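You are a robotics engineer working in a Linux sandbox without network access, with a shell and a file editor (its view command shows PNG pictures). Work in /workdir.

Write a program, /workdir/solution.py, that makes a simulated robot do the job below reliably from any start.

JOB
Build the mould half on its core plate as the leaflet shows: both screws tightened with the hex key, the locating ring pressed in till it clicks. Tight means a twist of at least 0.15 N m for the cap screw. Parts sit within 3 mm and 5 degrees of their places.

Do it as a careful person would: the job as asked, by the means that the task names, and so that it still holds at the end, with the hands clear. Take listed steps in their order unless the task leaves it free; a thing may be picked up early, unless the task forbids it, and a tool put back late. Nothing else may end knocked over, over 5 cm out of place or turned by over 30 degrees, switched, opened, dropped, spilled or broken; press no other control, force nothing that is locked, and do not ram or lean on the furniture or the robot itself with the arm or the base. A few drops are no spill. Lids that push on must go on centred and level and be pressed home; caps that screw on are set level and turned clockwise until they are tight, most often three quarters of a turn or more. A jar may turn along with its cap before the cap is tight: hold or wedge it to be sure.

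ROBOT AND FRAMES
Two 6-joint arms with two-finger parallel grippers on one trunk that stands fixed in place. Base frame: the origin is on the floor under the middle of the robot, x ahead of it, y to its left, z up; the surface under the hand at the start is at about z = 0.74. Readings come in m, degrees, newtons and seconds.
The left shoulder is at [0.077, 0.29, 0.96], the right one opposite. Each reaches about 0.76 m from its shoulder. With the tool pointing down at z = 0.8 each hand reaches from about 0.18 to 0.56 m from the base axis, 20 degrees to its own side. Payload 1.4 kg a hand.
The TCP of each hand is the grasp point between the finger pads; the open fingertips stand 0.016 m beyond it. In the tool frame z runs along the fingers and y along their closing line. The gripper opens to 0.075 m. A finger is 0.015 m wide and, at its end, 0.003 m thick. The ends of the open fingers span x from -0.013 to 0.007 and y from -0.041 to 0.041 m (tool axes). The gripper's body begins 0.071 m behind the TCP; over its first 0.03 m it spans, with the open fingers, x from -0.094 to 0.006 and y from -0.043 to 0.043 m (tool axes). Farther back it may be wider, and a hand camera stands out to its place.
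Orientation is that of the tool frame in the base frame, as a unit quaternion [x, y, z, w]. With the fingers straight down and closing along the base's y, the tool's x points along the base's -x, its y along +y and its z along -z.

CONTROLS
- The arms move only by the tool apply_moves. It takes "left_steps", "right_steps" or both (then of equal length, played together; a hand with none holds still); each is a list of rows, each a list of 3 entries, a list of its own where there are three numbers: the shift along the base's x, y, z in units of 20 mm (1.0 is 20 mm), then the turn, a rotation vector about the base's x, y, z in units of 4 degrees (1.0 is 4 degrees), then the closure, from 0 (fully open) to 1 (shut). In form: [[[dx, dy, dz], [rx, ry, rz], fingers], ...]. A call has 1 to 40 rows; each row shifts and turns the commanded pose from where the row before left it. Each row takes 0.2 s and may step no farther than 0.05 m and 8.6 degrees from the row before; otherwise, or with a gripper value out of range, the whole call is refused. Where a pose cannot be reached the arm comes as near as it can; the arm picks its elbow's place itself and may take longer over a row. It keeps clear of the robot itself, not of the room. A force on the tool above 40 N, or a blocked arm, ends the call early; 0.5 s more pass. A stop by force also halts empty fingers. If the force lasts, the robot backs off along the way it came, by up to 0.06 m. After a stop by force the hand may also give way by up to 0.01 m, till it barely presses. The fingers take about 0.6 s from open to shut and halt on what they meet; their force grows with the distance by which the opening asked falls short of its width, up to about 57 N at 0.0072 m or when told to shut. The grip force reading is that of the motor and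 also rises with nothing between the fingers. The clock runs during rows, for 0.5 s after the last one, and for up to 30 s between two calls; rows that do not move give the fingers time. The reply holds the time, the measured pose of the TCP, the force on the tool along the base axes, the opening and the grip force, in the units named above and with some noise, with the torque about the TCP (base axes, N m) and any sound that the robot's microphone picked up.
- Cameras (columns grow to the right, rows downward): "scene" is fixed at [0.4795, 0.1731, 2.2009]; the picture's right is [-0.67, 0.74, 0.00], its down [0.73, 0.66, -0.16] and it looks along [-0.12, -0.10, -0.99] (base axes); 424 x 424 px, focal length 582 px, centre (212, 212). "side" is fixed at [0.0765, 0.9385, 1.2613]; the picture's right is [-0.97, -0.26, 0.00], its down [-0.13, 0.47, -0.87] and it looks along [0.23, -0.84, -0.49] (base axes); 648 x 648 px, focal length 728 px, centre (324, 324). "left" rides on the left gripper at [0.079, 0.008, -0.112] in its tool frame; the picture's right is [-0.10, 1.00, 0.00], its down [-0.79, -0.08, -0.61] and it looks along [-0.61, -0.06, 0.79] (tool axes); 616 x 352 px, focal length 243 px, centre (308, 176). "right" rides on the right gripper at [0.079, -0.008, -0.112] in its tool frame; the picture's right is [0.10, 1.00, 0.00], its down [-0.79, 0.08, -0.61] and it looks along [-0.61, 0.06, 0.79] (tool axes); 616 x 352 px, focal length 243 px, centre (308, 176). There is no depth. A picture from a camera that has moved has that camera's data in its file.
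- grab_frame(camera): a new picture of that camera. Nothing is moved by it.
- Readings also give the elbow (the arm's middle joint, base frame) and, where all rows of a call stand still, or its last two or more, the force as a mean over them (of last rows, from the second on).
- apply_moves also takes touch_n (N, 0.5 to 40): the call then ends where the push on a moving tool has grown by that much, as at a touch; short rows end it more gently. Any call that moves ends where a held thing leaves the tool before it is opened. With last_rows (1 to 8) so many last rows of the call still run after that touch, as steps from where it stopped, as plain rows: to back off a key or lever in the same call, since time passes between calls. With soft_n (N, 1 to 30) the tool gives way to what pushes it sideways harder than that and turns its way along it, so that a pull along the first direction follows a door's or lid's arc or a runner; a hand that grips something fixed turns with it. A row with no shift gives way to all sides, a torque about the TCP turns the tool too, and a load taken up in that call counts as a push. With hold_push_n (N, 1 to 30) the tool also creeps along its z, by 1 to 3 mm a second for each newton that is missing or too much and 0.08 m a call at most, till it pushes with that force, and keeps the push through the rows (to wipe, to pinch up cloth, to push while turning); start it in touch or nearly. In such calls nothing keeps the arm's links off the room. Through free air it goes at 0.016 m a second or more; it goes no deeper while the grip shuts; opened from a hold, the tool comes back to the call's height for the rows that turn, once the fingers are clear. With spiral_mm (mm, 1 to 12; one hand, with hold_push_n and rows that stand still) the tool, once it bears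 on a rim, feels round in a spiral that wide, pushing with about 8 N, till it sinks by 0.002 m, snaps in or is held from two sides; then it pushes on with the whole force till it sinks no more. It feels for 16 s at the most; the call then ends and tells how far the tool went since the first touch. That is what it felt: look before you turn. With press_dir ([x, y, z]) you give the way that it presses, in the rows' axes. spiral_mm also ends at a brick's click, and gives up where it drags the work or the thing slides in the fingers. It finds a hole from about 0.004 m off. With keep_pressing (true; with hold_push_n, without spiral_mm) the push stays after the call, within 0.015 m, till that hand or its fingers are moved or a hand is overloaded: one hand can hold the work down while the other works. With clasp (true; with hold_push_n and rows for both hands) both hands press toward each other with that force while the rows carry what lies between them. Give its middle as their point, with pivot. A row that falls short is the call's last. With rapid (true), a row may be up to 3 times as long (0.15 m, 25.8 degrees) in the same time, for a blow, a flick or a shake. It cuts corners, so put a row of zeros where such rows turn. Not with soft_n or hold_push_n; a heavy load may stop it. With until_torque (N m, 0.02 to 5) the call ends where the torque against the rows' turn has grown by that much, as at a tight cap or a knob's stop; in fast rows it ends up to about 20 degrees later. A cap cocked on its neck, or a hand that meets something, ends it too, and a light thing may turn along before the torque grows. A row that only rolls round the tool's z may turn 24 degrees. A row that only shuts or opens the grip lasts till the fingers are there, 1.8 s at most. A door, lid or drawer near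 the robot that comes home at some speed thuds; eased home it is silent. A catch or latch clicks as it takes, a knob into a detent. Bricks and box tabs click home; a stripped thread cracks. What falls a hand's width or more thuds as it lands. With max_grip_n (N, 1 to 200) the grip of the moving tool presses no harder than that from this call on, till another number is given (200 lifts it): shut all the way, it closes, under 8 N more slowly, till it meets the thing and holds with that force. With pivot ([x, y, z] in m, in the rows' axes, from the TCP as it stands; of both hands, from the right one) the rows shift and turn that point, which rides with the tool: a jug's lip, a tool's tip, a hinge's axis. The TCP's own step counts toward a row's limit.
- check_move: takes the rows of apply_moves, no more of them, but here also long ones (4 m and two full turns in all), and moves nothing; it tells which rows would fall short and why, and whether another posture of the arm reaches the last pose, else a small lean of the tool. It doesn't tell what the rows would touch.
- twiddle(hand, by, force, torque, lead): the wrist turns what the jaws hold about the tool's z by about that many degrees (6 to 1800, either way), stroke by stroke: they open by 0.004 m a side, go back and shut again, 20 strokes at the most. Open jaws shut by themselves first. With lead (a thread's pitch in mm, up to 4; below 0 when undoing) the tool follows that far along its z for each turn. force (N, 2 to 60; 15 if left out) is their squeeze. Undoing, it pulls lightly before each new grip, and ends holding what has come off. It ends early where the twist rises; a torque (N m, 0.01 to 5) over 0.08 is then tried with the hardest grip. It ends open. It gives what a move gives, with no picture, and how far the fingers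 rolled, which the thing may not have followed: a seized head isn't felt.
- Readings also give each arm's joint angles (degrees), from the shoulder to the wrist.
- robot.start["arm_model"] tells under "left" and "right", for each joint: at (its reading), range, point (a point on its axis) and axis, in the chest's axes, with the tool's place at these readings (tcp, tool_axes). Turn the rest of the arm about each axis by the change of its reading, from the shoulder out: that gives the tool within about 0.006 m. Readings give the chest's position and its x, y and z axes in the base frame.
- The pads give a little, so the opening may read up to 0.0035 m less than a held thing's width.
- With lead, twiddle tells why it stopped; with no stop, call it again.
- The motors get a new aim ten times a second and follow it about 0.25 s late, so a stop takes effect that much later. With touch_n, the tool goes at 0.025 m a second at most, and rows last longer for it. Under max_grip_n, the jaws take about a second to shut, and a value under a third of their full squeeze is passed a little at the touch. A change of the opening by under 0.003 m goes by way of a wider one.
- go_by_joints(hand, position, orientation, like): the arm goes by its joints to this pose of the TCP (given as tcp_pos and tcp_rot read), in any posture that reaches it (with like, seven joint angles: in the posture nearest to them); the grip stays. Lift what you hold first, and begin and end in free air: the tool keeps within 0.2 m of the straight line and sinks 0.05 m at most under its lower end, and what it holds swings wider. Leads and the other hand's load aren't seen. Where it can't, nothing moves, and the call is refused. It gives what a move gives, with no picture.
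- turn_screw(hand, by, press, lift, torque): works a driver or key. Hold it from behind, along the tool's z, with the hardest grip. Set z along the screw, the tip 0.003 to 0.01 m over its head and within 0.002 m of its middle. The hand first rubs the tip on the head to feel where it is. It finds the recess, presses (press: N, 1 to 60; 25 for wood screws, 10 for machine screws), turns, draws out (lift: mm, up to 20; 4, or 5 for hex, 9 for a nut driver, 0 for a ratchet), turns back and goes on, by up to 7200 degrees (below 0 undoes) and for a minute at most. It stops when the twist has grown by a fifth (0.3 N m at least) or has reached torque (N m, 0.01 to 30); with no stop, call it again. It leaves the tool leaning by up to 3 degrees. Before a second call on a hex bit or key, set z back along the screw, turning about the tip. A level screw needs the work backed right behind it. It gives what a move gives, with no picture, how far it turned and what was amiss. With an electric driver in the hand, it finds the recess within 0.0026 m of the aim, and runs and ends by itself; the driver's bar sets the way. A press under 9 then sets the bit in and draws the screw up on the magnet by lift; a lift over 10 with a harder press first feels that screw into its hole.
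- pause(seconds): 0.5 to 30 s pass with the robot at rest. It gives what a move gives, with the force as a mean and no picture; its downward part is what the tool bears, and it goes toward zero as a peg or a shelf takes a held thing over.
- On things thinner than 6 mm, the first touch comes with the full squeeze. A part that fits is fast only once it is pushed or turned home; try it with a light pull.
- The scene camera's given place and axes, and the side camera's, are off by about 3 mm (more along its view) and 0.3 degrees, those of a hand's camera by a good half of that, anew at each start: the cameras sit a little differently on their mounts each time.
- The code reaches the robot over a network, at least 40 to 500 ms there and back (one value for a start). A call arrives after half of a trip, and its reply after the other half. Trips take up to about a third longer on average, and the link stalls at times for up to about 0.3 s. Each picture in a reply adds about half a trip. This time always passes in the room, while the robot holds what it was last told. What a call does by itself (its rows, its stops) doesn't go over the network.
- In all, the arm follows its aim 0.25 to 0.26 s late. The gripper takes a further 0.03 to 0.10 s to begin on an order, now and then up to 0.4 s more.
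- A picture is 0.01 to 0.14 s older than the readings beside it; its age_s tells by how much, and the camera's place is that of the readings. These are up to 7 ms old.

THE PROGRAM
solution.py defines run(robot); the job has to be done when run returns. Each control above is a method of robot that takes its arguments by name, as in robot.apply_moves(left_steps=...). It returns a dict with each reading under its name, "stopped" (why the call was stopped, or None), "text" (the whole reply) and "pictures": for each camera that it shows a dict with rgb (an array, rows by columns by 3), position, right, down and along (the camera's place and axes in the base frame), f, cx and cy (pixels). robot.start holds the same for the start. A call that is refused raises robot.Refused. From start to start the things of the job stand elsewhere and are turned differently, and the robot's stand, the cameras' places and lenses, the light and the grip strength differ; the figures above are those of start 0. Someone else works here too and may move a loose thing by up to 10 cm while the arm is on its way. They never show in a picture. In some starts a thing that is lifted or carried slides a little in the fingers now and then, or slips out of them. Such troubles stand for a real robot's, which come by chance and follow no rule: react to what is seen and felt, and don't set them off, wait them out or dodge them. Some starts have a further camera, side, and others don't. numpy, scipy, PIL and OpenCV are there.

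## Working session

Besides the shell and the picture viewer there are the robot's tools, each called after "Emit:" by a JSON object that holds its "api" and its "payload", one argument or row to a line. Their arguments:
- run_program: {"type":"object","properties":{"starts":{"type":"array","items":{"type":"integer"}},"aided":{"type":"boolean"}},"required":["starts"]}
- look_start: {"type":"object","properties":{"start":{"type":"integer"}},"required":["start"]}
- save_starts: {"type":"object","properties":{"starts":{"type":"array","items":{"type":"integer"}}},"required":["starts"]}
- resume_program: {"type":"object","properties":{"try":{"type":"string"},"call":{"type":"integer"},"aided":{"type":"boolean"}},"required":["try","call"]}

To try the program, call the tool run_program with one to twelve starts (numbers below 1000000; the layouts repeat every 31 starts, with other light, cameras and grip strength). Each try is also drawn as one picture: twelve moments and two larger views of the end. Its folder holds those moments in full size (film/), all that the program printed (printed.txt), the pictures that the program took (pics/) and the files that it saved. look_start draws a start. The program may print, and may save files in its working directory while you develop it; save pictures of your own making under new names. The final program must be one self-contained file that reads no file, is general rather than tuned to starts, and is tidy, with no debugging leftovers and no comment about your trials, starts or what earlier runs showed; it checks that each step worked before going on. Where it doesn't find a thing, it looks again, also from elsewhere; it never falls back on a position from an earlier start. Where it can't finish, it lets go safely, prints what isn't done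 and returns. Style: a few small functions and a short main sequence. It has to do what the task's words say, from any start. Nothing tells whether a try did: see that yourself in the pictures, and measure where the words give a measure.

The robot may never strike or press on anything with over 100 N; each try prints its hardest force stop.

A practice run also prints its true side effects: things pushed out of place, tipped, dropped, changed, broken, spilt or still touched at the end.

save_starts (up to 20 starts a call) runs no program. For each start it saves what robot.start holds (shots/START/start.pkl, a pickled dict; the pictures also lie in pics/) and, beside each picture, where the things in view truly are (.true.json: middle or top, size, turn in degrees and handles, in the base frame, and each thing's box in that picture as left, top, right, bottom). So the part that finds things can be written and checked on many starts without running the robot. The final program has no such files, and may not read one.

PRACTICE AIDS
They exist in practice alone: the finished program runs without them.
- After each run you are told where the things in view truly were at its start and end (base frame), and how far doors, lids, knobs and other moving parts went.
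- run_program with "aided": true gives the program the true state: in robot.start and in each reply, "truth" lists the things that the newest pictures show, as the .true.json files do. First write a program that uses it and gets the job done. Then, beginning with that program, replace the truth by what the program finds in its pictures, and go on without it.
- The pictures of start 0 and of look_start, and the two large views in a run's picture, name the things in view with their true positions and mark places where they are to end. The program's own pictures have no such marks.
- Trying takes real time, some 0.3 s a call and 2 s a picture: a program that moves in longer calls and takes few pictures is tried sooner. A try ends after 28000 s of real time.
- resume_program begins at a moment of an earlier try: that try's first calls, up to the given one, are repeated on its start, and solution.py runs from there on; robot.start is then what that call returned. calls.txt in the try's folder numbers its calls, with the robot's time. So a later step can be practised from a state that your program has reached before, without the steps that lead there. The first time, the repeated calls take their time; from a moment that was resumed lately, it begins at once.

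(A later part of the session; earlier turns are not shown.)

```bash
cd /workdir && cat src/a_geometry.py src/b_vision.py
```

```text
"""Builds the mould half on its core plate.

One filter keeps the places of all things and the errors of both arms, from edges
in the pictures. Lengths are in mm, angles in degrees, poses are 4 x 4 matrices.
"""
import collections
import functools
import itertools

import cv2
import numpy as np
from numpy.linalg import inv, norm
from scipy.ndimage import map_coordinates
from scipy.spatial import ConvexHull, KDTree
from scipy.spatial.transform import Rotation

X, Y, Z = range(3)
BOTH = (1, -1)
RAD = np.pi / 180
TABLE = 740.0
RANDOM = np.random.default_rng(0)


class Trouble(Exception):
    """A step did not work."""


class Moved(Trouble):
    """Things do not stand as they were thought to."""


class Stopped(Trouble):
    """A move ended early."""


# ---------------------------------------------------------------- poses

def shift(x=0.0, y=0.0, z=0.0):
    pose = np.zeros(np.broadcast(x, y, z).shape + (4, 4)) + np.eye(4)
    pose[..., X, 3], pose[..., Y, 3], pose[..., Z, 3] = x, y, z
    return pose


def turn(axis, degrees):
    angle = np.radians(degrees)
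    pose = np.zeros(angle.shape + (4, 4)) + np.eye(4)
    i, j = (axis + 1) % 3, (axis + 2) % 3
    pose[..., i, i] = pose[..., j, j] = np.cos(angle)
    pose[..., j, i], pose[..., i, j] = np.sin(angle), -np.sin(angle)
    return pose


def twist(step):
    """The pose for a shift and a rotation vector."""
    step = np.asarray(step, float)
    pose = shift(*step[..., :3].T)
    pose[..., :3, :3] = Rotation.from_rotvec(step[..., 3:] * RAD).as_matrix()
    return pose


def gap(start, end):
    """The shift and rotation vector that lead from one pose to another, in the first one's axes."""
    step = inv(start) @ end
    return np.concatenate([step[..., :3, 3], Rotation.from_matrix(step[..., :3, :3]).as_rotvec() / RAD], -1)


def adjoint(pose):
    """Carries small twists from a pose's own axes into its parent's."""
    x, y, z = pose[:3, 3] * RAD
    matrix = np.zeros((6, 6))
    matrix[:3, :3] = matrix[3:, 3:] = pose[:3, :3]
    matrix[:3, 3:] = [[0, -z, y], [z, 0, -x], [-y, x, 0]] @ pose[:3, :3]
    return matrix


def spread_of(sigma, about=np.eye(4)):
    """The covariance of a pose that may be shifted along and turned about some axes, given in its own."""
    return adjoint(about) @ np.diag(np.square(sigma)) @ adjoint(about).T


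def level_axes(pose):
    """The base frame's axes at a pose's origin, in the pose's own axes."""
    return inv(pose) @ shift(*pose[:3, 3])


def rotate(pose, vectors):
    return vectors @ pose[..., :3, :3].swapaxes(-1, -2)


def carry(pose, points):
    return rotate(pose, points) + pose[..., None, :3, 3]


# ---------------------------------------------------------------- shapes
# An edge point is a row: place, direction, and the radius of the rod whose outline it is.

def line(start, end, radius=0.0):
    way = np.subtract(end, start, dtype=float)
    count = max(1, round(norm(way)))
    places = start + np.outer((np.arange(count) + 0.5) / count, way)
    return np.c_[places, np.tile([*way / norm(way), radius], (count, 1))]


def circle(x, y, z, radius, count=None):
    angle = np.linspace(0, 2 * np.pi, count or round(6.3 * radius), endpoint=False)
    cos, sin, zero = np.cos(angle), np.sin(angle), 0 * angle
    return np.c_[x + radius * cos, y + radius * sin, z + zero, -sin, cos, zero, zero]


def holes(spots, z, radius):
    return [circle(x, y, z, radius) for x, y in spots]


def box(length, width, low, high, x=0.0, y=0.0):
    """A solid: its corners and its edges."""
    corners = np.array([(x + i * length / 2, y + j * width / 2, z) for i in BOTH for j in BOTH for z in (low, high)])
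    return corners, [line(a, b) for a, b in itertools.combinations(corners, 2) if np.sum(a != b) == 1]


def rounded(solid, radius):
    """A box grown all round by a radius; only its outline shows."""
    ways = np.array([way for way in itertools.product((-1, 0, 1), repeat=3) if any(way)])
    corners = solid[0][:, None] + radius * ways / norm(ways, axis=1, keepdims=True)
    return corners.reshape(-1, 3), [edge + np.eye(7)[6] * side * radius for edge in solid[1] for side in BOTH]


def rod(radius, low, high, x=0.0, y=0.0):
    corners = np.vstack([circle(x, y, z, radius, 12)[:, :3] for z in (low, high)])
    sides = [line((x, y, low), (x, y, high), side * radius) for side in BOTH]
    return corners, sides + [circle(x, y, z, radius) for z in (low, high)]


def bevelled(radius, height, by):
    """A disc whose upper edge is broken."""
    corners, edges = rod(radius, 0, height - by)
    return np.vstack([corners, rod(radius - by, 0, height)[0]]), edges[:3] + [circle(0, 0, height, radius - by)]


class Shape:
    """Convex solids with further edges drawn on them; the origin is the middle of the foot."""

    def __init__(self, solids, marks=()):
        self.solids = [np.array(corners, float) for corners, _ in solids]
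        self.corners = np.vstack(self.solids)
        self.size, self.top = np.ptp(self.corners, axis=0), self.corners[:, Z].max()
        edges = [edge for _, some in solids for edge in some] + list(marks)
        self.edges = np.random.default_rng(0).permutation(np.vstack(edges))
        self.body = RANDOM.dirichlet(np.full(len(self.solids[0]), 2 / len(self.solids[0])), 150) @ self.solids[0]
        self.body[::2, Z] = self.solids[0][:, Z].max()
        planes = [np.unique(ConvexHull(c).equations.round(4), axis=0) for c in self.solids]
        self.planes = np.stack([np.resize(p, (max(map(len, planes)), 4)) for p in planes], 1).astype('f4')

    def hides(self, eye, points, margin):
        """Which points this shape, grown by a margin, hides from an eye (all in its own axes)."""
        slope = self.planes[..., :3] @ (points - eye).T.astype('f4') + 1e-9
        reach = (margin - self.planes @ np.r_[eye, 1]).astype('f4')[..., None] / slope
        enters, leaves = np.where(slope < 0, reach, 0).max(0), np.where(slope > 0, reach, 1).min(0)
        return (enters < leaves).any(0)

    def facing(self, eye, count):
        """Of so many edge points, those that the shape turns to an eye."""
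        edges = self.edges[:count].copy()
        aside = np.cross(edges[:, 3:6], edges[:, :3] - eye)
        room = (aside ** 2).sum(1) - edges[:, 6] ** 2
        edges[:, :3] += aside * (edges[:, 6] / np.sqrt(np.maximum(room, 1)))[:, None]
        return edges[(room > edges[:, 6] ** 2) & ~self.hides(eye, edges[:, :3], -0.1)]


CENTRE = [(0, 0)]
CAVITIES = [(17 * i, 16 * j) for i in BOTH for j in BOTH]
GUIDES = [(46 * i, 0) for i in BOTH]
PILLARS = [(74 * i, 18 * j) for i in BOTH for j in BOTH]
THREADS = [(74 * i, 0) for i in BOTH]


def leaflet_shape():
    """A sheet with a printed grid; it leans back along x from its lower edge."""
    def spot(up, across, back=0):
        return up * 0.5 + back, 210 - across, up * 0.866 + 2
    steps = np.linspace(0, 304, 12)
    strips = [([spot(up, across, back) for up in pair for across in (0, 420) for back in (0, 0.1)], [])
              for pair in zip(steps, steps[1:])]
    rows = [line(spot(up, 0), spot(up, 420)) for up in (0, 98, 187, 273, 304)]
    sides = [line(spot(0, across), spot(304, across)) for across in (0, 420)]
    columns = [line(spot(98, across), spot(273, across)) for across in (88, 168, 249, 330)]
    return Shape(strips, rows + 2 * sides + columns)


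# hue: the middle of a coloured thing's hues; seats: where it goes on the core plate; gates: the heights over
# its seat at which it enters a hole; falls: how it may lie after a fall.
Kind = collections.namedtuple('Kind', 'shape hue pinches seats gates falls', defaults=(None, (), (), (), ()))
# Where the fingers may take a thing: its width there, the height of their tips, the tool's yaw and shifts.
Pinch = collections.namedtuple('Pinch', 'width height yaw offsets', defaults=(0, (0,)))


def seats(spots, z):
    return [shift(x, y, z) for x, y in spots]


def plate(length, height, marks, hue, level, gate):
    pinch = Pinch(56, 0.8, 0, (0, 12, -12, 25, -25, 40, -40))
    return Kind(Shape([box(length, 56, 0, height)], marks), hue, [pinch], seats(CENTRE, level), [gate])


def bolt(head, shank, neck, top, hue, places, gates):
    lying = turn(Y, 90 - (head - shank) / neck / RAD)
    return Kind(Shape([rod(head, neck, top), rod(shank, 1.6, neck)]), hue, [Pinch(12, top - 11.5)], places, gates, [lying])


KINDS = {
    'leaflet': Kind(leaflet_shape()),
    'core plate': Kind(Shape([box(180, 90, 0, 24)] + [rod(3.9, 24, 83.5, *s) for s in GUIDES]
                             + [rod(3.9, 24, 93.5, *s) for s in PILLARS],
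                             holes(CAVITIES, 24, 11.2) + holes(CENTRE, 24, 3) + holes(THREADS, 24, 3.6))),
    'rack': Kind(Shape([box(210, 80, 0, 36, 90, 24)])),
    'clamp plate': plate(180, 12, holes(PILLARS + THREADS, 12, 4.6) + holes(CENTRE, 12, 19.1), None, 86, 8),
    'pin retainer': plate(116, 12, holes(GUIDES, 12, 4) + holes(CAVITIES + CENTRE, 12, 6.2), 2, 60, 24),
    'ejector plate': plate(116, 9, holes(GUIDES, 9, 4.1), 222, 72, 12),
    'support plate': plate(116, 10, holes(GUIDES, 10, 4) + holes(CAVITIES + CENTRE, 10, 3.15), None, 24, 60),
    'spacer block': Kind(Shape([box(24, 56, 0, 62)], [circle(0, y, z, 4.1) for y in (-18, 0, 18) for z in (0, 62)]), None,
                         [Pinch(56, 42), Pinch(24, 46, 90)], seats(THREADS, 24), [70], [turn(Y, 90), turn(X, 90)]),
    'locating ring': Kind(Shape([bevelled(17.9, 12.15, 0.8)], holes(CENTRE, 12.15, 8.9)), 39, [Pinch(36, 2)],
                          seats(CENTRE, 94.5), [4]),
    'core insert': Kind(Shape([rod(10.8, 15.3, 22.6), rod(8.6, 0, 15.3)], holes(CENTRE, 22.6, 3.8) + holes(CENTRE, 0, 3.1)),
                        22, [Pinch(22, 12.5), Pinch(18, -1)], seats(CAVITIES, 1), [23, 15.5], [turn(Y, 82), turn(Y, 180)]),
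    'return spring': Kind(Shape([rod(9.6, 0, 26)], holes(CENTRE, 26, 4.6) + holes(CENTRE, 0, 4.6)), 43,
                          [Pinch(19, 8)], seats(GUIDES, 34), [50], [turn(Y, 90)]),
    'sprue puller': bolt(5.7, 2.85, 51, 57, 38, seats(CENTRE, 15), [57, 50, 19]),
    'ejector pin': bolt(5.6, 2.85, 63, 69, None, seats(CAVITIES, 3), [69, 62, 31, 21]),
    'cap screw': bolt(6.1, 3.6, 81.2, 88.9, None, seats(THREADS, 23.5), [74.5, 62.5]),
    'hex key': Kind(Shape([rounded(box(61.7, 8, 74.6, 84), 4), rod(3.2, 1, 70.6)]), 18,
                    [Pinch(16, 64, 0, (0, -10)), Pinch(70, 69, 90)], (), [30], [turn(X, 86.5)]),
}
RACK_PLACES = {'ejector pin': seats([(0, 0), (45, 0), (90, 0), (135, 0)], 6), 'sprue puller': seats([(180, 0)], 6),
               'cap screw': seats([(22.5, 48), (67.5, 48)], 6), 'hex key': seats([(140, 48)], 6)}


def joined(items):
    """One shape from several with their poses."""
    return Shape([(carry(pose, corners), []) for shape, pose in items for corners in shape.solids],
                 [np.c_[carry(pose, shape.edges[:, :3]), rotate(pose, shape.edges[:, 3:6]), shape.edges[:, 6]]
                  for shape, pose in items])


# ---------------------------------------------------------------- pictures

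class Picture:
    """A camera's picture. Pixels are complex numbers; poses are given in the camera's axes."""

    def __init__(self, data):
        self.rgb = np.asarray(data['rgb'])
        self.focal, self.centre = data['f'], complex(data['cx'] - 0.5, data['cy'] - 0.5)
        self.told = shift(*np.multiply(data['position'], 1000))
        axes = np.transpose([data['right'], data['down'], data['along']])
        self.told[:3, :3] = Rotation.from_matrix(axes).as_matrix()
        image = cv2.GaussianBlur(self.rgb.astype('f4'), (0, 0), 0.5)
        self.slopes = [cv2.Scharr(image, -1, 1 - i, i, scale=1 / 32) for i in (0, 1)]
        across, down = self.slopes
        xx, yy, xy = (cv2.transform(p, np.ones((1, 3))) for p in (across * across, down * down, across * down))
        self.tensor = cv2.merge([xx - yy, 2 * xy, xx + yy])
        self.grain = 3 + 4 * float(np.quantile(self.tensor[::4, ::4, 2], 0.4))
        self.white = np.full(3, 150.0)
        self.fields, self.blockers, self.unexplained = {}, [], np.ones(self.rgb.shape[:2], 'u1')

    def pixels(self, points):
        return self.centre + (points[..., X] + 1j * points[..., Y]) * (self.focal / np.maximum(points[..., Z], 1))

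    def inside(self, pixels, border=3):
        rows, columns = self.rgb.shape[:2]
        return (abs(pixels.real - columns / 2) < columns / 2 - border) & (abs(pixels.imag - rows / 2) < rows / 2 - border)

    def trace(self, pose, edges):
        """The pixels of edge points, and their ways in pixels per mm."""
        points = carry(pose, edges[:, :3])
        pixels = self.pixels(points)
        return pixels, self.pixels(points + rotate(pose, edges[:, 3:6])) - pixels

    def field(self, blur):
        """Each pixel's doubled edge direction, long on clear edges that stand out from those around."""
        if blur not in self.fields:
            tensor = cv2.GaussianBlur(self.tensor, (0, 0), blur)
            field = tensor[..., :2] / -(tensor[..., 2:] + self.grain / blur)
            self.fields[blur] = (field - 0.7 * cv2.blur(field, (17, 17))) * self.unexplained[..., None]
        return self.fields[blur]

    def cover(self, shape, pose, only_edges=False):
        """Leaves what a known shape covers, or only its edges, out of further searches."""
        if only_edges:
            for pixel in self.trace(pose, shape.facing(inv(pose)[:3, 3], 4000))[0]:
                cv2.circle(self.unexplained, (round(pixel.real), round(pixel.imag)), 1, 0, -1)
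        for corners in [] if only_edges else shape.solids:
            points = carry(pose, corners)
            if points[:, Z].max() > 30:
                pixels = self.pixels(np.maximum(points, (-np.inf, -np.inf, 10)))
                cv2.fillConvexPoly(self.unexplained, cv2.convexHull(np.c_[pixels.real, pixels.imag].round().astype('i4')), 0)
        for field in self.fields.values():
            field[self.unexplained == 0] = 0

    def colours(self, points, skip=None):
        """The colours at those of the points that are in view."""
        pixels = self.pixels(points[self.unblocked(points, skip)]).round()
        return self.rgb[pixels.imag.astype(int), pixels.real.astype(int)].astype('f4')

    def agreement(self, poses, edges, blur):
        """How well the picture's edges run along the given ones, for each pose."""
        scores = []
        for some in np.array_split(poses.astype('f4'), 1 + len(poses) * len(edges) // 30000):
            pixels, ways = self.trace(some, edges.astype('f4'))
            seen = sample(self.field(blur), pixels, cv2.INTER_NEAREST).view('c8')[..., 0]
            scores.append((seen * ways.conj() / (ways + 1e-9)).real.mean(-1))
        return np.concatenate(scores)

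    def unblocked(self, points, skip=None):
        """Which points are in view, hidden by nothing that is known."""
        pixels = self.pixels(points)
        free = self.inside(pixels) & (points[:, Z] > 20)
        for owner, shape, back, margin, frame in self.blockers:
            near = free & (pixels.real > frame[0]) & (pixels.real < frame[1])
            near &= (pixels.imag > frame[2]) & (pixels.imag < frame[3])
            if owner is not skip and near.any():
                free[near] = ~shape.hides(back[:3, 3], carry(back, points[near]), margin)
        return free

    def block(self, owner, shape, pose, margin):
        pixels = self.pixels(carry(pose, shape.corners))
        frame = pixels.real.min() - 9, pixels.real.max() + 9, pixels.imag.min() - 9, pixels.imag.max() + 9
        self.blockers.append((owner, shape, inv(pose), margin, frame))

    def outline(self, shape, pose, skip=None, count=900):
        """The visible edge points of a shape, and their share of those that face the camera."""
        edges = shape.facing(inv(pose)[:3, 3], count)
        free = self.unblocked(carry(pose, edges[:, :3]), skip)
        return edges[free], free.sum() / max(len(free), 1)

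    def nearest_edges(self, pixels, normals, reach):
        """How far along each normal an edge lies, and how clear it is (0 to 1)."""
        steps = np.arange(-reach - 0.5, reach + 0.6, 0.5)
        across, down = (sample(s, pixels[:, None] + normals[:, None] * steps, cv2.INTER_CUBIC) for s in self.slopes)
        cos, sin = normals.real[:, None, None].astype('f4'), normals.imag[:, None, None].astype('f4')
        steep, askew = (np.sqrt(np.einsum('ijk,ijk->ij', s, s)) for s in (across * cos + down * sin, down * cos - across * sin))
        before, here, after = steep[:, :-2], steep[:, 1:-1], steep[:, 2:]
        peaks = (here >= before) & (here > after) & (here > 1.8 * askew[:, 1:-1])
        best = np.arange(len(pixels)), (peaks * np.sqrt(here) * np.exp(-(steps[1:-1] / reach) ** 2)).argmax(1)
        before, here, after, found = before[best], here[best], after[best], peaks[best]
        between = found * 0.25 * (before - after) / np.minimum(before - 2 * here + after, -1e-6)
        return steps[best[1] + 1] + between, found * here ** 2 / (here ** 2 + self.grain)

    def leverage(self, pose, edges):
        """Edge pixels, normals, pixels per mm along them, and how a twist moves them along the normals."""
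        pixels, ways = self.trace(pose, edges)
        normals = 1j * ways / (abs(ways) + 1e-9)
        outward = ((pixels - self.centre) * normals.conj()).real / self.focal
        depth = carry(pose, edges[:, :3])[:, Z:]
        pull = (np.c_[normals.real, normals.imag, -outward] * self.focal / depth) @ pose[:3, :3]
        return pixels, normals, abs(ways), np.c_[pull, np.cross(edges[:, :3], pull) * RAD]

    def search(self, pose, edges, spread):
        """The twist, among those likely under a covariance, that best lays the edges on the picture's."""
        root = np.linalg.cholesky(spread)
        doubt = np.quantile(norm(self.leverage(pose, edges)[3] @ root, axis=1), 0.8)
        best, scale = np.zeros((1, 6)), 1.5
        while doubt * scale > 1.2:
            count = int(np.clip(8 * (doubt * scale) ** 2, 120, 2500))
            tries = np.r_[best, np.resize(best, (count, 6)) + scale * RANDOM.normal(size=(count, 6)) @ root.T]
            score = self.agreement(pose @ twist(tries), edges, 2.0 if doubt * scale > 6 else 1.0)
            score -= 0.002 * ((tries @ inv(root).T) ** 2).sum(1)
            best, scale = tries[np.argsort(-score)[:max(3, count // 60)]], scale * 0.55
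        return best[0]

    def match(self, shape, pose, spread, skip=None):
        """Fits a shape near a pose of a given covariance; None if too little of it is in view."""
        edges, share = self.outline(shape, pose, skip)
        if len(edges) < 25:
            return None
        step, prior = self.search(pose, edges[:130], spread), inv(spread)
        if norm(step) > 3:
            edges, share = self.outline(shape, pose @ twist(step), skip)
            if len(edges) < 25:
                return None
        for reach in (3.5, 2.5, 1.5, 1.5):
            pixels, normals, length, lever = self.leverage(pose @ twist(step), edges)
            offsets, clear = self.nearest_edges(pixels, normals, reach)
            change = np.zeros(6)
            for _ in range(3):
                miss = offsets - lever @ change
                weight = 1.5 * clear * np.minimum(length, 1.5) / (1 + (3 * miss / reach) ** 2) ** 2
                gain = lever.T * weight @ lever
                change = np.linalg.solve(gain + prior, lever.T @ (weight * offsets) - prior @ step)
            step = step + change
        support = np.average(clear * (abs(miss) < 0.8), weights=length)
        return Match(step, gain, support, share, step @ prior @ step)


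def sample(image, pixels, method):
    return cv2.remap(image, pixels.real.astype('f4'), pixels.imag.astype('f4'), method)


Match = collections.namedtuple('Match', 'step gain support share surprise')
```

```bash
cd /workdir && cat src/c_belief.py src/d_find.py src/e_terrain.py
```

```text
# ---------------------------------------------------------------- what is believed

class Belief:
    """The joint covariance of all unknowns."""

    def __init__(self):
        self.unknowns, self.cov = [], np.zeros((0, 0))

    def correct(self, jacobian, spread, step, gain):
        link = self.cov @ jacobian.T @ inv(spread)
        self.cov -= link @ (spread - inv(inv(spread) + gain)) @ link.T
        self.cov = (self.cov + self.cov.T) / 2
        steps = (link @ step).reshape(-1, 6)
        for unknown, numbers, pose in zip(self.unknowns, steps, twist(steps)):
            unknown.nudge(numbers, pose)


class Unknown:
    """Six estimated numbers."""

    def __init__(self, belief, sigma, value=0.0):
        self.belief, self.value = belief, np.zeros(6) + value
        self.slots = slice(len(belief.cov), len(belief.cov) + 6)
        belief.unknowns.append(self)
        belief.cov = np.pad(belief.cov, (0, 6))
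        self.doubt(spread_of(sigma))

    def doubt(self, spread, keep=1.0):
        """Keeps so much of what is known and adds new uncertainty."""
        cov, keep = self.belief.cov, np.ones(6) * keep
        self.value *= keep
        cov[self.slots] *= keep[:, None]
        cov[:, self.slots] *= keep
        cov[self.slots, self.slots] += spread

    def nudge(self, numbers, _):
        self.value += numbers


class Frame(Unknown):
    """An estimated pose, relative to a parent or to the robot's base frame."""

    def __init__(self, belief, sigma, local, parent=None):
        super().__init__(belief, sigma)
        self.local, self.parent = local, parent

    def nudge(self, _, pose):
        self.local = self.local @ pose

    @property
    def pose(self):
        return self.parent.pose @ self.local if self.parent else self.local

    def jacobian(self):
        matrix = self.parent.jacobian() if self.parent else np.zeros((6, len(self.belief.cov)))
        matrix[:, self.slots] = adjoint(self.pose)
        return matrix

    def relative_to(self, other):
        """How the unknowns move this frame, in its own axes, against another one."""
        return adjoint(inv(self.pose)) @ (self.jacobian() - (other.jacobian() if other else 0))

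    def attach(self, parent):
        """Gives it another parent, where it is."""
        matrix, cov = self.relative_to(parent), self.belief.cov
        cov[self.slots] = matrix @ cov
        cov[:, self.slots] = cov @ matrix.T
        self.local, self.parent = inv(parent.pose) @ self.pose if parent else self.pose, parent

    def rebase(self, axes):
        """Gives it other axes, where it is."""
        matrix, cov = adjoint(inv(axes)), self.belief.cov
        cov[self.slots] = matrix @ cov[self.slots]
        cov[:, self.slots] = cov[:, self.slots] @ matrix.T
        self.local = self.local @ axes

    def put(self, parent, local, spread):
        self.parent, self.local = parent, local
        self.doubt(spread, keep=0)


class Thing(Frame):
    """A thing of the job. Its holes are those on the rack and the core plate in which it may stand."""

    def __init__(self, belief, name, kind):
        super().__init__(belief, np.ones(6), np.eye(4))
        self.name, self.kind, self.shape = name, kind, kind.shape
        self.lost, self.fallen, self.fitted = True, False, False
        self.seen, self.match, self.holes = None, None, {}
        self.round = abs(self.shape.size[X] - self.shape.size[Y]) < 0.1
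        self.flat = self.shape.size[X] > 8 * self.shape.top
        self.symmetries = turn(Z, np.arange(0, 360, 15 if self.round else 180))

    @property
    def known(self):
        return not self.lost and getattr(self.parent, 'known', True)

    @property
    def upright(self):
        return self.pose[Z, Z] > 0.9

    def lose(self):
        """It may have fallen anywhere near its last place."""
        self.attach(None)
        self.lost = self.fallen = True

    def sits(self, base, seat, slack=2.5):
        """Whether it is in a seat, at most so far above its floor."""
        x, y, z = (self.local - seat)[:3, 3]
        return not self.lost and self.parent is base and np.hypot(x, y) < 2.5 and z < slack

    def resting(self, attitude):
        """Its pose on a level at the origin."""
        return shift(z=-carry(attitude, self.shape.corners)[:, Z].min()) @ attitude

    def rests(self, toppled):
        """The ways in which it may rest on a level; the things from the rack cannot stand."""
        attitudes = [np.eye(4), *(self.kind.falls if toppled else ())]
        return [self.resting(attitude) for attitude in attitudes[self.name in RACK_PLACES:]]


# ---------------------------------------------------------------- the arms' geometry

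JOINT_AXES = Z, Y, Y, Y, X, Z
JOINT_STEPS = shift(), shift(20), shift(z=264), shift(-60, 0, 245), shift(z=74), shift()
JOINT_LOW, JOINT_HIGH = np.array([-125, -60, 14, -88, -88, -118]), np.array([125, 118, 170, 88, 88, 118])
WRIST_TO_TCP = shift(44.3, 0, 166.2)
OPENING = 75.0


def links(joints):
    """The poses of the six joints and of the tool, from the shoulder."""
    poses = [np.eye(4)]
    for axis, step, angle in zip(JOINT_AXES, JOINT_STEPS, np.moveaxis(joints, -1, 0)):
        poses.append(poses[-1] @ step @ turn(axis, angle))
    return poses[1:] + [poses[-1] @ WRIST_TO_TCP]


def solve(pose):
    """The joint angles for tool poses given from the shoulder."""
    x, y, z = np.moveaxis((pose @ inv(WRIST_TO_TCP))[..., :3, 3], -1, 0)
    swing = np.arctan2(y, x)
    axes = turn(Z, -swing / RAD) @ pose
    pitch = np.arctan2(axes[..., X, Z], axes[..., Z, Z]) % (2 * np.pi)
    out, up = np.hypot(x, y) - 74 * np.sin(pitch) - 20, z - 74 * np.cos(pitch)
    upper, lower = 264, np.hypot(245, 60)
    bend = np.arccos(np.clip((out ** 2 + up ** 2 - upper ** 2 - lower ** 2) / (2 * upper * lower), -1, 1))
    lean = np.arctan2(out, up) - np.arctan2(lower * np.sin(bend), upper + lower * np.cos(bend))
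    elbow = bend + np.arctan2(60, 245)
    wrist = -np.arcsin(np.clip(axes[..., Y, Z], -1, 1)), np.arctan2(axes[..., Y, X], axes[..., Y, Y])
    return np.stack([swing, lean, elbow, pitch - lean - elbow, *wrist], -1) / RAD


def screws(poses):
    """The twist that a degree of each joint gives."""
    return np.transpose([adjoint(pose)[:, 3 + axis] for pose, axis in zip(poses, JOINT_AXES)])


def weight_torques(joints):
    """The torques of the arm's own weight, in N m."""
    poses = np.array(links(joints)[:6])
    places = poses[:, :3, 3]
    middles = (places + np.r_[places[1:], carry(poses[5], np.array([[0, 0, 140]]))]) / 2
    masses = np.array([0, 1.5, 1.0, 0.47, 0.4, 0.7])
    moments = np.cross([masses[i:] @ (middles[i:] - places[i]) for i in range(6)], [0, 0, -9.81e-3])
    return (moments * poses[range(6), :3, JOINT_AXES]).sum(1)


@functools.lru_cache(maxsize=None)
def gripper_shape(opening):
    """The fingers and the gripper's body in tool axes, with the edges that the hand's camera sees."""
    profile = [(16, -7.5, 2.7), (13.5, -9.5, 3.2), (4, -16, 5), (-8, -24, 7.7), (-25, -36, 13.8), (-55, -68, 25.5)]
    solids, marks = [], []
    for side in BOTH:
        rings = [[(x, side * (opening / 2 + y), z) for x, y in ((back, 0), (back, thick), (6, thick), (6, 0))]
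                 for z, back, thick in profile]
        solids += [(np.vstack(rings[:4]), []), (np.vstack(rings[3:]), [])]
        marks += [line(a[2], b[2]) for a, b in zip(rings, rings[1:])]
        rear = [(x, side * (opening / 2 + y), z) for x, y, z in FINGER_REAR]
        marks += [line(a, b) for a, b in zip(rear, rear[1:])]
    solids += [(box(100, max(opening + 52, 90), -101, -55, -44)[0], [])]
    return Shape(solids, marks)


FINGER_REAR = [(0, 0.6, 19), (-8, 1.2, 19), (-18, 2.3, 17), (-40, 2.3, -18)]


class Tool:
    """Where a gripper truly is: the joint readings with their estimated errors."""
    PLAY = np.array([0.11, 0.03, 0.03, 0.06, 0.06, 0.06])

    def __init__(self, belief, side):
        self.shoulder = shift(60, 300 * side, 960)
        self.base = Frame(belief, (20, 4, 3, 0.4, 0.6, 0.1), self.shoulder @ turn(Y, -0.8))
        self.offset = Unknown(belief, (1.2, 0.9, 0.9, 3.5, 2.2, 3))
        self.sag = Unknown(belief, (0.001, 0.03, 0.04, 0.15, 0.2, 0.2), (0, 0.04, 0.09, 0.35, 0.5, 0.3))
        self.play = Unknown(belief, self.PLAY)
        self.joints = self.torques = np.zeros(6)
        self.known = None, None

    def read(self, joints):
        keep = 0.9 * np.exp(-abs(joints - self.joints) / (0.5, 8, 8, 8, 2, 2))
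        stretch = np.exp((22 - joints[2]) / 12) * np.array([0, 1, -2, 1, 0, 0]) * np.sqrt(1 - keep[2] ** 2)
        self.play.doubt(spread_of(self.PLAY * np.sqrt(1 - keep ** 2)) + np.outer(stretch, stretch), keep)
        self.joints, self.torques = joints, weight_torques(joints)

    def anchor(self):
        """However wrong the angles are, the fingertips begin within some millimetres of where they are read."""
        jacobian, gain = adjoint(inv(self.pose)) @ self.jacobian(), np.diag([1, 1, 1, 0, 0, 0]) / 7 ** 2
        spread, miss = jacobian @ self.base.belief.cov @ jacobian.T, gap(self.pose, self.shoulder @ links(self.joints)[-1])
        self.base.belief.correct(jacobian, spread, inv(inv(spread) + gain) @ gain @ miss, gain)

    def links(self):
        joints = self.joints + self.offset.value + self.sag.value * self.torques + self.play.value
        if not np.array_equal(joints, self.known[0]):
            self.known = joints, np.array(links(joints))
        return self.base.pose @ self.known[1]

    @property
    def pose(self):
        return self.links()[-1]

    def jacobian(self):
        matrix, twists = self.base.jacobian(), screws(self.links())
        matrix[:, self.offset.slots] = matrix[:, self.play.slots] = twists
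        matrix[:, self.sag.slots] = twists * self.torques
        return matrix

    def errors(self, joints):
        return self.offset.value + self.sag.value * weight_torques(joints) + self.play.value

    def pose_at(self, joints):
        return self.base.pose @ links(joints + self.errors(joints))[-1]

    def joints_for(self, poses):
        """The joint readings at which the tool truly has these poses, which lie near each other."""
        joints = solve(inv(self.base.pose) @ poses)
        return joints - self.errors(np.median(joints.reshape(-1, 6), 0) - self.offset.value)

# ---------------------------------------------------------------- finding things

def flat(points):
    return points[..., X] + 1j * points[..., Y]


def on_plane(picture, camera, pixels, height):
    """Where the rays through pixels meet a level, as x + iy."""
    slant = (pixels - picture.centre) / picture.focal
    rays = rotate(camera, np.c_[slant.real, slant.imag, np.ones(len(slant))])
    return flat(camera[:3, 3]) + flat(rays) * (height - camera[Z, 3]) / np.minimum(rays[:, Z], -1e-3)


def worth_searching(spots, camera, margin):
    """Which spots on the table lie within the arms' reach and are not seen at a grazing angle."""
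    reach = np.minimum(abs(spots - 60 - 300j), abs(spots - 60 + 300j))
    steep = abs(spots - flat(camera[:3, 3])) < 1.3 * (camera[Z, 3] - TABLE) + margin
    return (reach < 750 + margin) & (spots.real > -150) & (steep | (camera[Z, 3] > TABLE + 550))


def edge_pixels(picture, camera, blur, margin):
    """Pixels on clear edges over the table that no known thing explains, and their directions."""
    field, power = picture.field(blur).view('c8')[..., 0], picture.tensor[..., 2]
    rows, columns = np.nonzero((abs(field) > 0.35) & (power > picture.grain / 2))
    pixels, ways = columns + 1j * rows, np.exp(0.5j * np.angle(field[rows, columns]))
    beside = [map_coordinates(power, (p.imag, p.real), order=1) for p in (pixels + 1j * ways, pixels - 1j * ways)]
    spots = on_plane(picture, camera, pixels, TABLE)
    keep = (power[rows, columns] > np.maximum(*beside)) & worth_searching(spots, camera, margin)
    return pixels[keep], ways[keep]


def table_colour(picture, camera, places, last):
    """The colour of the table round some places on it; the last one if too little of it shows."""
    spots = np.resize(places or 450 + 1j * np.linspace(-400, 400, 9), 3000) + flat(RANDOM.normal(0, 70, (3000, 2)))
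    colours = picture.colours(carry(inv(camera), shift(spots.real, spots.imag, TABLE)[spots.real > 170, :3, 3]))
    return np.quantile(colours, 0.7, axis=0) if len(colours) > 250 else last


def looks_like(picture, thing, pose):
    """Whether the colours at a pose, taken against the table's, are those of a thing; None if glare hides them."""
    if thing.name in ('leaflet', 'rack'):
        return True
    colours = picture.colours(carry(pose, thing.shape.body), thing)
    colours = colours[colours.max(1) < 235] / picture.white
    if len(colours) < 15:
        return None if thing.kind.hue else True
    hue, saturation, value = cv2.cvtColor(colours.astype('f4')[None], cv2.COLOR_RGB2HSV)[0].T
    if thing.kind.hue:
        tinted = saturation > 0.4
        if tinted.mean() < 0.3:
            return None if np.median(value) > 1.1 else False
        return bool(abs(np.median((hue[tinted] - thing.kind.hue + 180) % 360) - 180) < 10)
    if thing.name in ('spacer block', 'cap screw'):
        around = picture.colours(carry(pose, 1.7 * thing.shape.edges[:200, :3] - 0.7 * thing.shape.corners.mean(0)))
        light = np.quantile(around / picture.white, 0.75) if thing.lost and len(around) and not thing.round else 1
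        return bool(np.mean((value < 0.7 * light) & (saturation * value < 0.15)) > 0.5)
    if thing.name == 'ejector pin':
        return bool(np.mean(saturation * np.minimum(value, 0.5) < 0.15) > 0.5)
    return bool(np.mean((saturation < 0.3) & (value > 0.2)) > 0.5)


def lay_on_edges(picture, camera, anchors, size):
    """Places and yaws that lay some level edge of a thing on some edge in the picture."""
    pixels, ways = edge_pixels(picture, camera, 2.0 if size > 100 else 1.0, size)
    some = RANDOM.permutation(np.repeat(np.arange(len(pixels)), int(2 + size / 6)))[:120000]
    anchors, pixels = RANDOM.choice(anchors, len(some)), pixels[some]
    spots, ahead = (on_plane(picture, camera, p, TABLE + anchors[:, Z])
                    for p in (pixels, pixels + ways[some] * RANDOM.choice(BOTH, len(some))))
    yaws = np.angle((ahead - spots) / flat(anchors[:, 3:]))
    return spots - np.exp(1j * yaws) * flat(anchors), yaws


def guesses(picture, camera, shape, rest, borne, count=10):
    """The likeliest poses of a shape that rests in a given way; borne tells where its middle may be."""
    edges = shape.facing(carry(inv(rest), np.array([[0, 40, 2000]]))[0], 1500)
    level = edges[abs(rotate(rest, edges[:, 3:6])[:, Z]) < 0.15]
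    straight = abs(level[:, 3:6]).max(1) == 1
    level = level[straight] if straight.mean() > 0.15 else level
    spots, yaws = lay_on_edges(picture, camera, np.c_[carry(rest, level[:, :3]), rotate(rest, level[:, 3:6])],
                               shape.size.max())
    middles = spots + np.exp(1j * yaws) * flat(carry(rest, shape.solids[0]).mean(0))
    sensible = worth_searching(spots, camera, shape.size.max() / 2) & borne(np.c_[middles.real, middles.imag])
    if shape is KINDS['leaflet'].shape:
        behind = ((flat(camera[:3, 3]) - spots) / np.exp(1j * yaws)).real / (camera[Z, 3] - TABLE)
        sensible &= (np.cos(yaws - np.angle(spots)) > 0.7) & (abs(spots) > 400) & (behind < 0.38)
    spots, yaws = spots[sensible], yaws[sensible]
    if not len(spots):
        return []
    rounds = ((level[:14], 2.0, len(spots) // 6 + 9, 0), (edges[:50], 2.0, 500, 0), (edges[:150], 2.0, 100, 4),
              (edges[:150], 1.3, 50, 2), (edges[:200], 1.0, 100, 0))
    for points, blur, keep, jitter in rounds:
        poses = shift(spots.real, spots.imag, TABLE) @ turn(Z, yaws / RAD) @ rest
        best = np.argsort(-picture.agreement(inv(camera) @ poses, points, blur))
        if keep <= 100:
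            best = best[np.sort(np.unique(np.round(spots[best] / 5), return_index=True)[1])]
        spots, yaws, poses = spots[best[:keep]], yaws[best[:keep]], poses[best[:keep]]
        if jitter:
            noise = jitter * RANDOM.normal(size=(3, 8, len(spots))) * np.sign(np.arange(8))[:, None]
            spots, yaws = (spots + noise[0] + 1j * noise[1]).ravel(), (yaws + noise[2] * 2 / shape.size.max()).ravel()
    return poses[~np.tril(abs(spots[:, None] - spots) < 12, -1).any(1)][:count]

# ---------------------------------------------------------------- keeping clear

BEAM = Shape([box(245, 864, 800, 856, 44)] + [rod(55, 856, 1000, 60, 300 * side) for side in BOTH])
LINK_SHAPES = {1: Shape([box(75, 100, -40, 305)]), 2: Shape([box(80, 85, -40, 285, -55)]),
               3: Shape([box(100, 85, -35, 110)]), 5: Shape([rod(32, -35, 70)])}


def camera_shape(side):
    cube = carry(shift(79.1, 8 * side, -112.4) @ turn(Y, -37.7), box(24, 26, -25, 0)[0])
    return Shape([(cube, []), box(110, 20, -138, -122, 30, 5 * side)])


def skin(shape, pitch):
    """Points spread over the faces of a shape."""
    points = []
    for corners in shape.solids:
        for a, b, c in corners[ConvexHull(corners).simplices]:
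            count = int(max(norm(b - a), norm(c - a)) / pitch * 1.5) + 1
            i, j = np.triu_indices(count + 1)
            points.append(a + np.outer(i / count, b - a) + np.outer(1 - j / count, c - a))
    points = np.vstack([shape.corners] + points)
    return points[np.unique(np.round(points / pitch), axis=0, return_index=True)[1]]


LINK_POINTS = {number: skin(shape, 40) for number, shape in LINK_SHAPES.items()}


@functools.lru_cache(maxsize=None)
def hand_points(opening, side):
    """Points on the hand, its wrist and its camera, in tool axes."""
    gripper = gripper_shape(opening)
    fine, coarse = skin(gripper, 4), skin(gripper, 10)
    wrist = Shape([rod(33, -135, -100, -44.3), rod(52, -215, -135, -44.3)])
    tips = [(x, way * (opening / 2 + y), 17) for x in (-8.5, 6.3) for way in BOTH for y in (0, 2.7)]
    ends, underside = fine[:, Z] > -5, fine[:, X] > 5.9
    return np.vstack([tips, gripper.corners, fine[ends | underside], coarse[(coarse[:, Z] <= -5) & (coarse[:, Z] > -100)],
                      skin(camera_shape(side), 10), skin(wrist, 28)]).astype('f4')


class Terrain:
    """Height maps of all that stands around, grown by several margins."""
    MARGINS, PRICES = (1, 3, 7, 16), (1000, 6, 2, 0.5)
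    CORNER, SIZE = np.array([-300, -1000]), (2000, 1300)

    def __init__(self, items):
        self.maps = np.full((len(self.MARGINS), *self.SIZE), TABLE, 'i2')
        solids = [carry(pose, corners) for shape, pose in items for corners in shape.solids]
        for corners in sorted(solids, key=lambda c: c[:, Z].max()):
            hull = cv2.convexHull(np.round(corners[:, :2] - self.CORNER).astype('i4'))
            for heights, margin in zip(self.maps, self.MARGINS):
                cv2.fillConvexPoly(heights, hull, int(corners[:, Z].max()))
                cv2.polylines(heights, [hull], True, int(corners[:, Z].max()), 2 * margin - 1)

    def cells(self, points):
        columns = np.clip((points[..., X] + 0.5 - self.CORNER[X]).astype('i4'), 0, self.SIZE[1] - 1)
        return columns + self.SIZE[1] * np.clip((points[..., Y] + 0.5 - self.CORNER[Y]).astype('i4'), 0, self.SIZE[0] - 1)

    def height(self, points, grown=0):
        return self.maps[grown].take(self.cells(points))

    def cost(self, poses, points):
        """The price of nearness for each tool pose; the fingertips need no margin below them."""
        world = carry(poses.astype('f4'), points.astype('f4'))
        cells = self.cells(world)
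        share = np.clip((norm(points[:, ::2] - (0, 12), axis=1) - 15) / 50, 0, 1).astype('f4')
        total, near = np.zeros(len(poses)), np.arange(len(poses))
        for heights, margin, price in list(zip(self.maps, self.MARGINS, self.PRICES))[::-1]:
            near = near[(heights.take(cells[near]) + (margin + 2) * share - 0.7 > world[near, :, Z]).any(1)]
            total[near] += price
        return total


def strain(joints):
    """The price of being near the joints' limits or at full stretch."""
    room = np.minimum(joints - JOINT_LOW, JOINT_HIGH - joints) - (0, 0, 8, 1, 2, 2)
    return np.where(room < 0, 1000, (4, 4, 25, 4, 4, 4) * np.exp(-abs(room) / (6, 6, 9, 6, 6, 6))).sum(-1)


def glide(corners, pace):
    """Joint angles row by row through given ones, easing in and out; pace is the longest step."""
    fine = np.vstack([np.linspace(a, b, 20) for a, b in zip(corners, corners[1:])])
    poses = links(fine)[-1]
    steps = gap(poses[:-1], poses[1:])
    clock = np.r_[0, np.cumsum(np.maximum(norm(steps[:, :3], axis=1) / pace, norm(steps[:, 3:], axis=1) / 7.5))]
    speed = np.minimum(1, 0.4 * np.arange(1, int(clock[-1] + 2.6) + 1))
    times = np.cumsum(np.minimum(speed, speed[::-1]))
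    return np.transpose([np.interp(times / times[-1] * clock[-1], clock, column) for column in fine.T])
```

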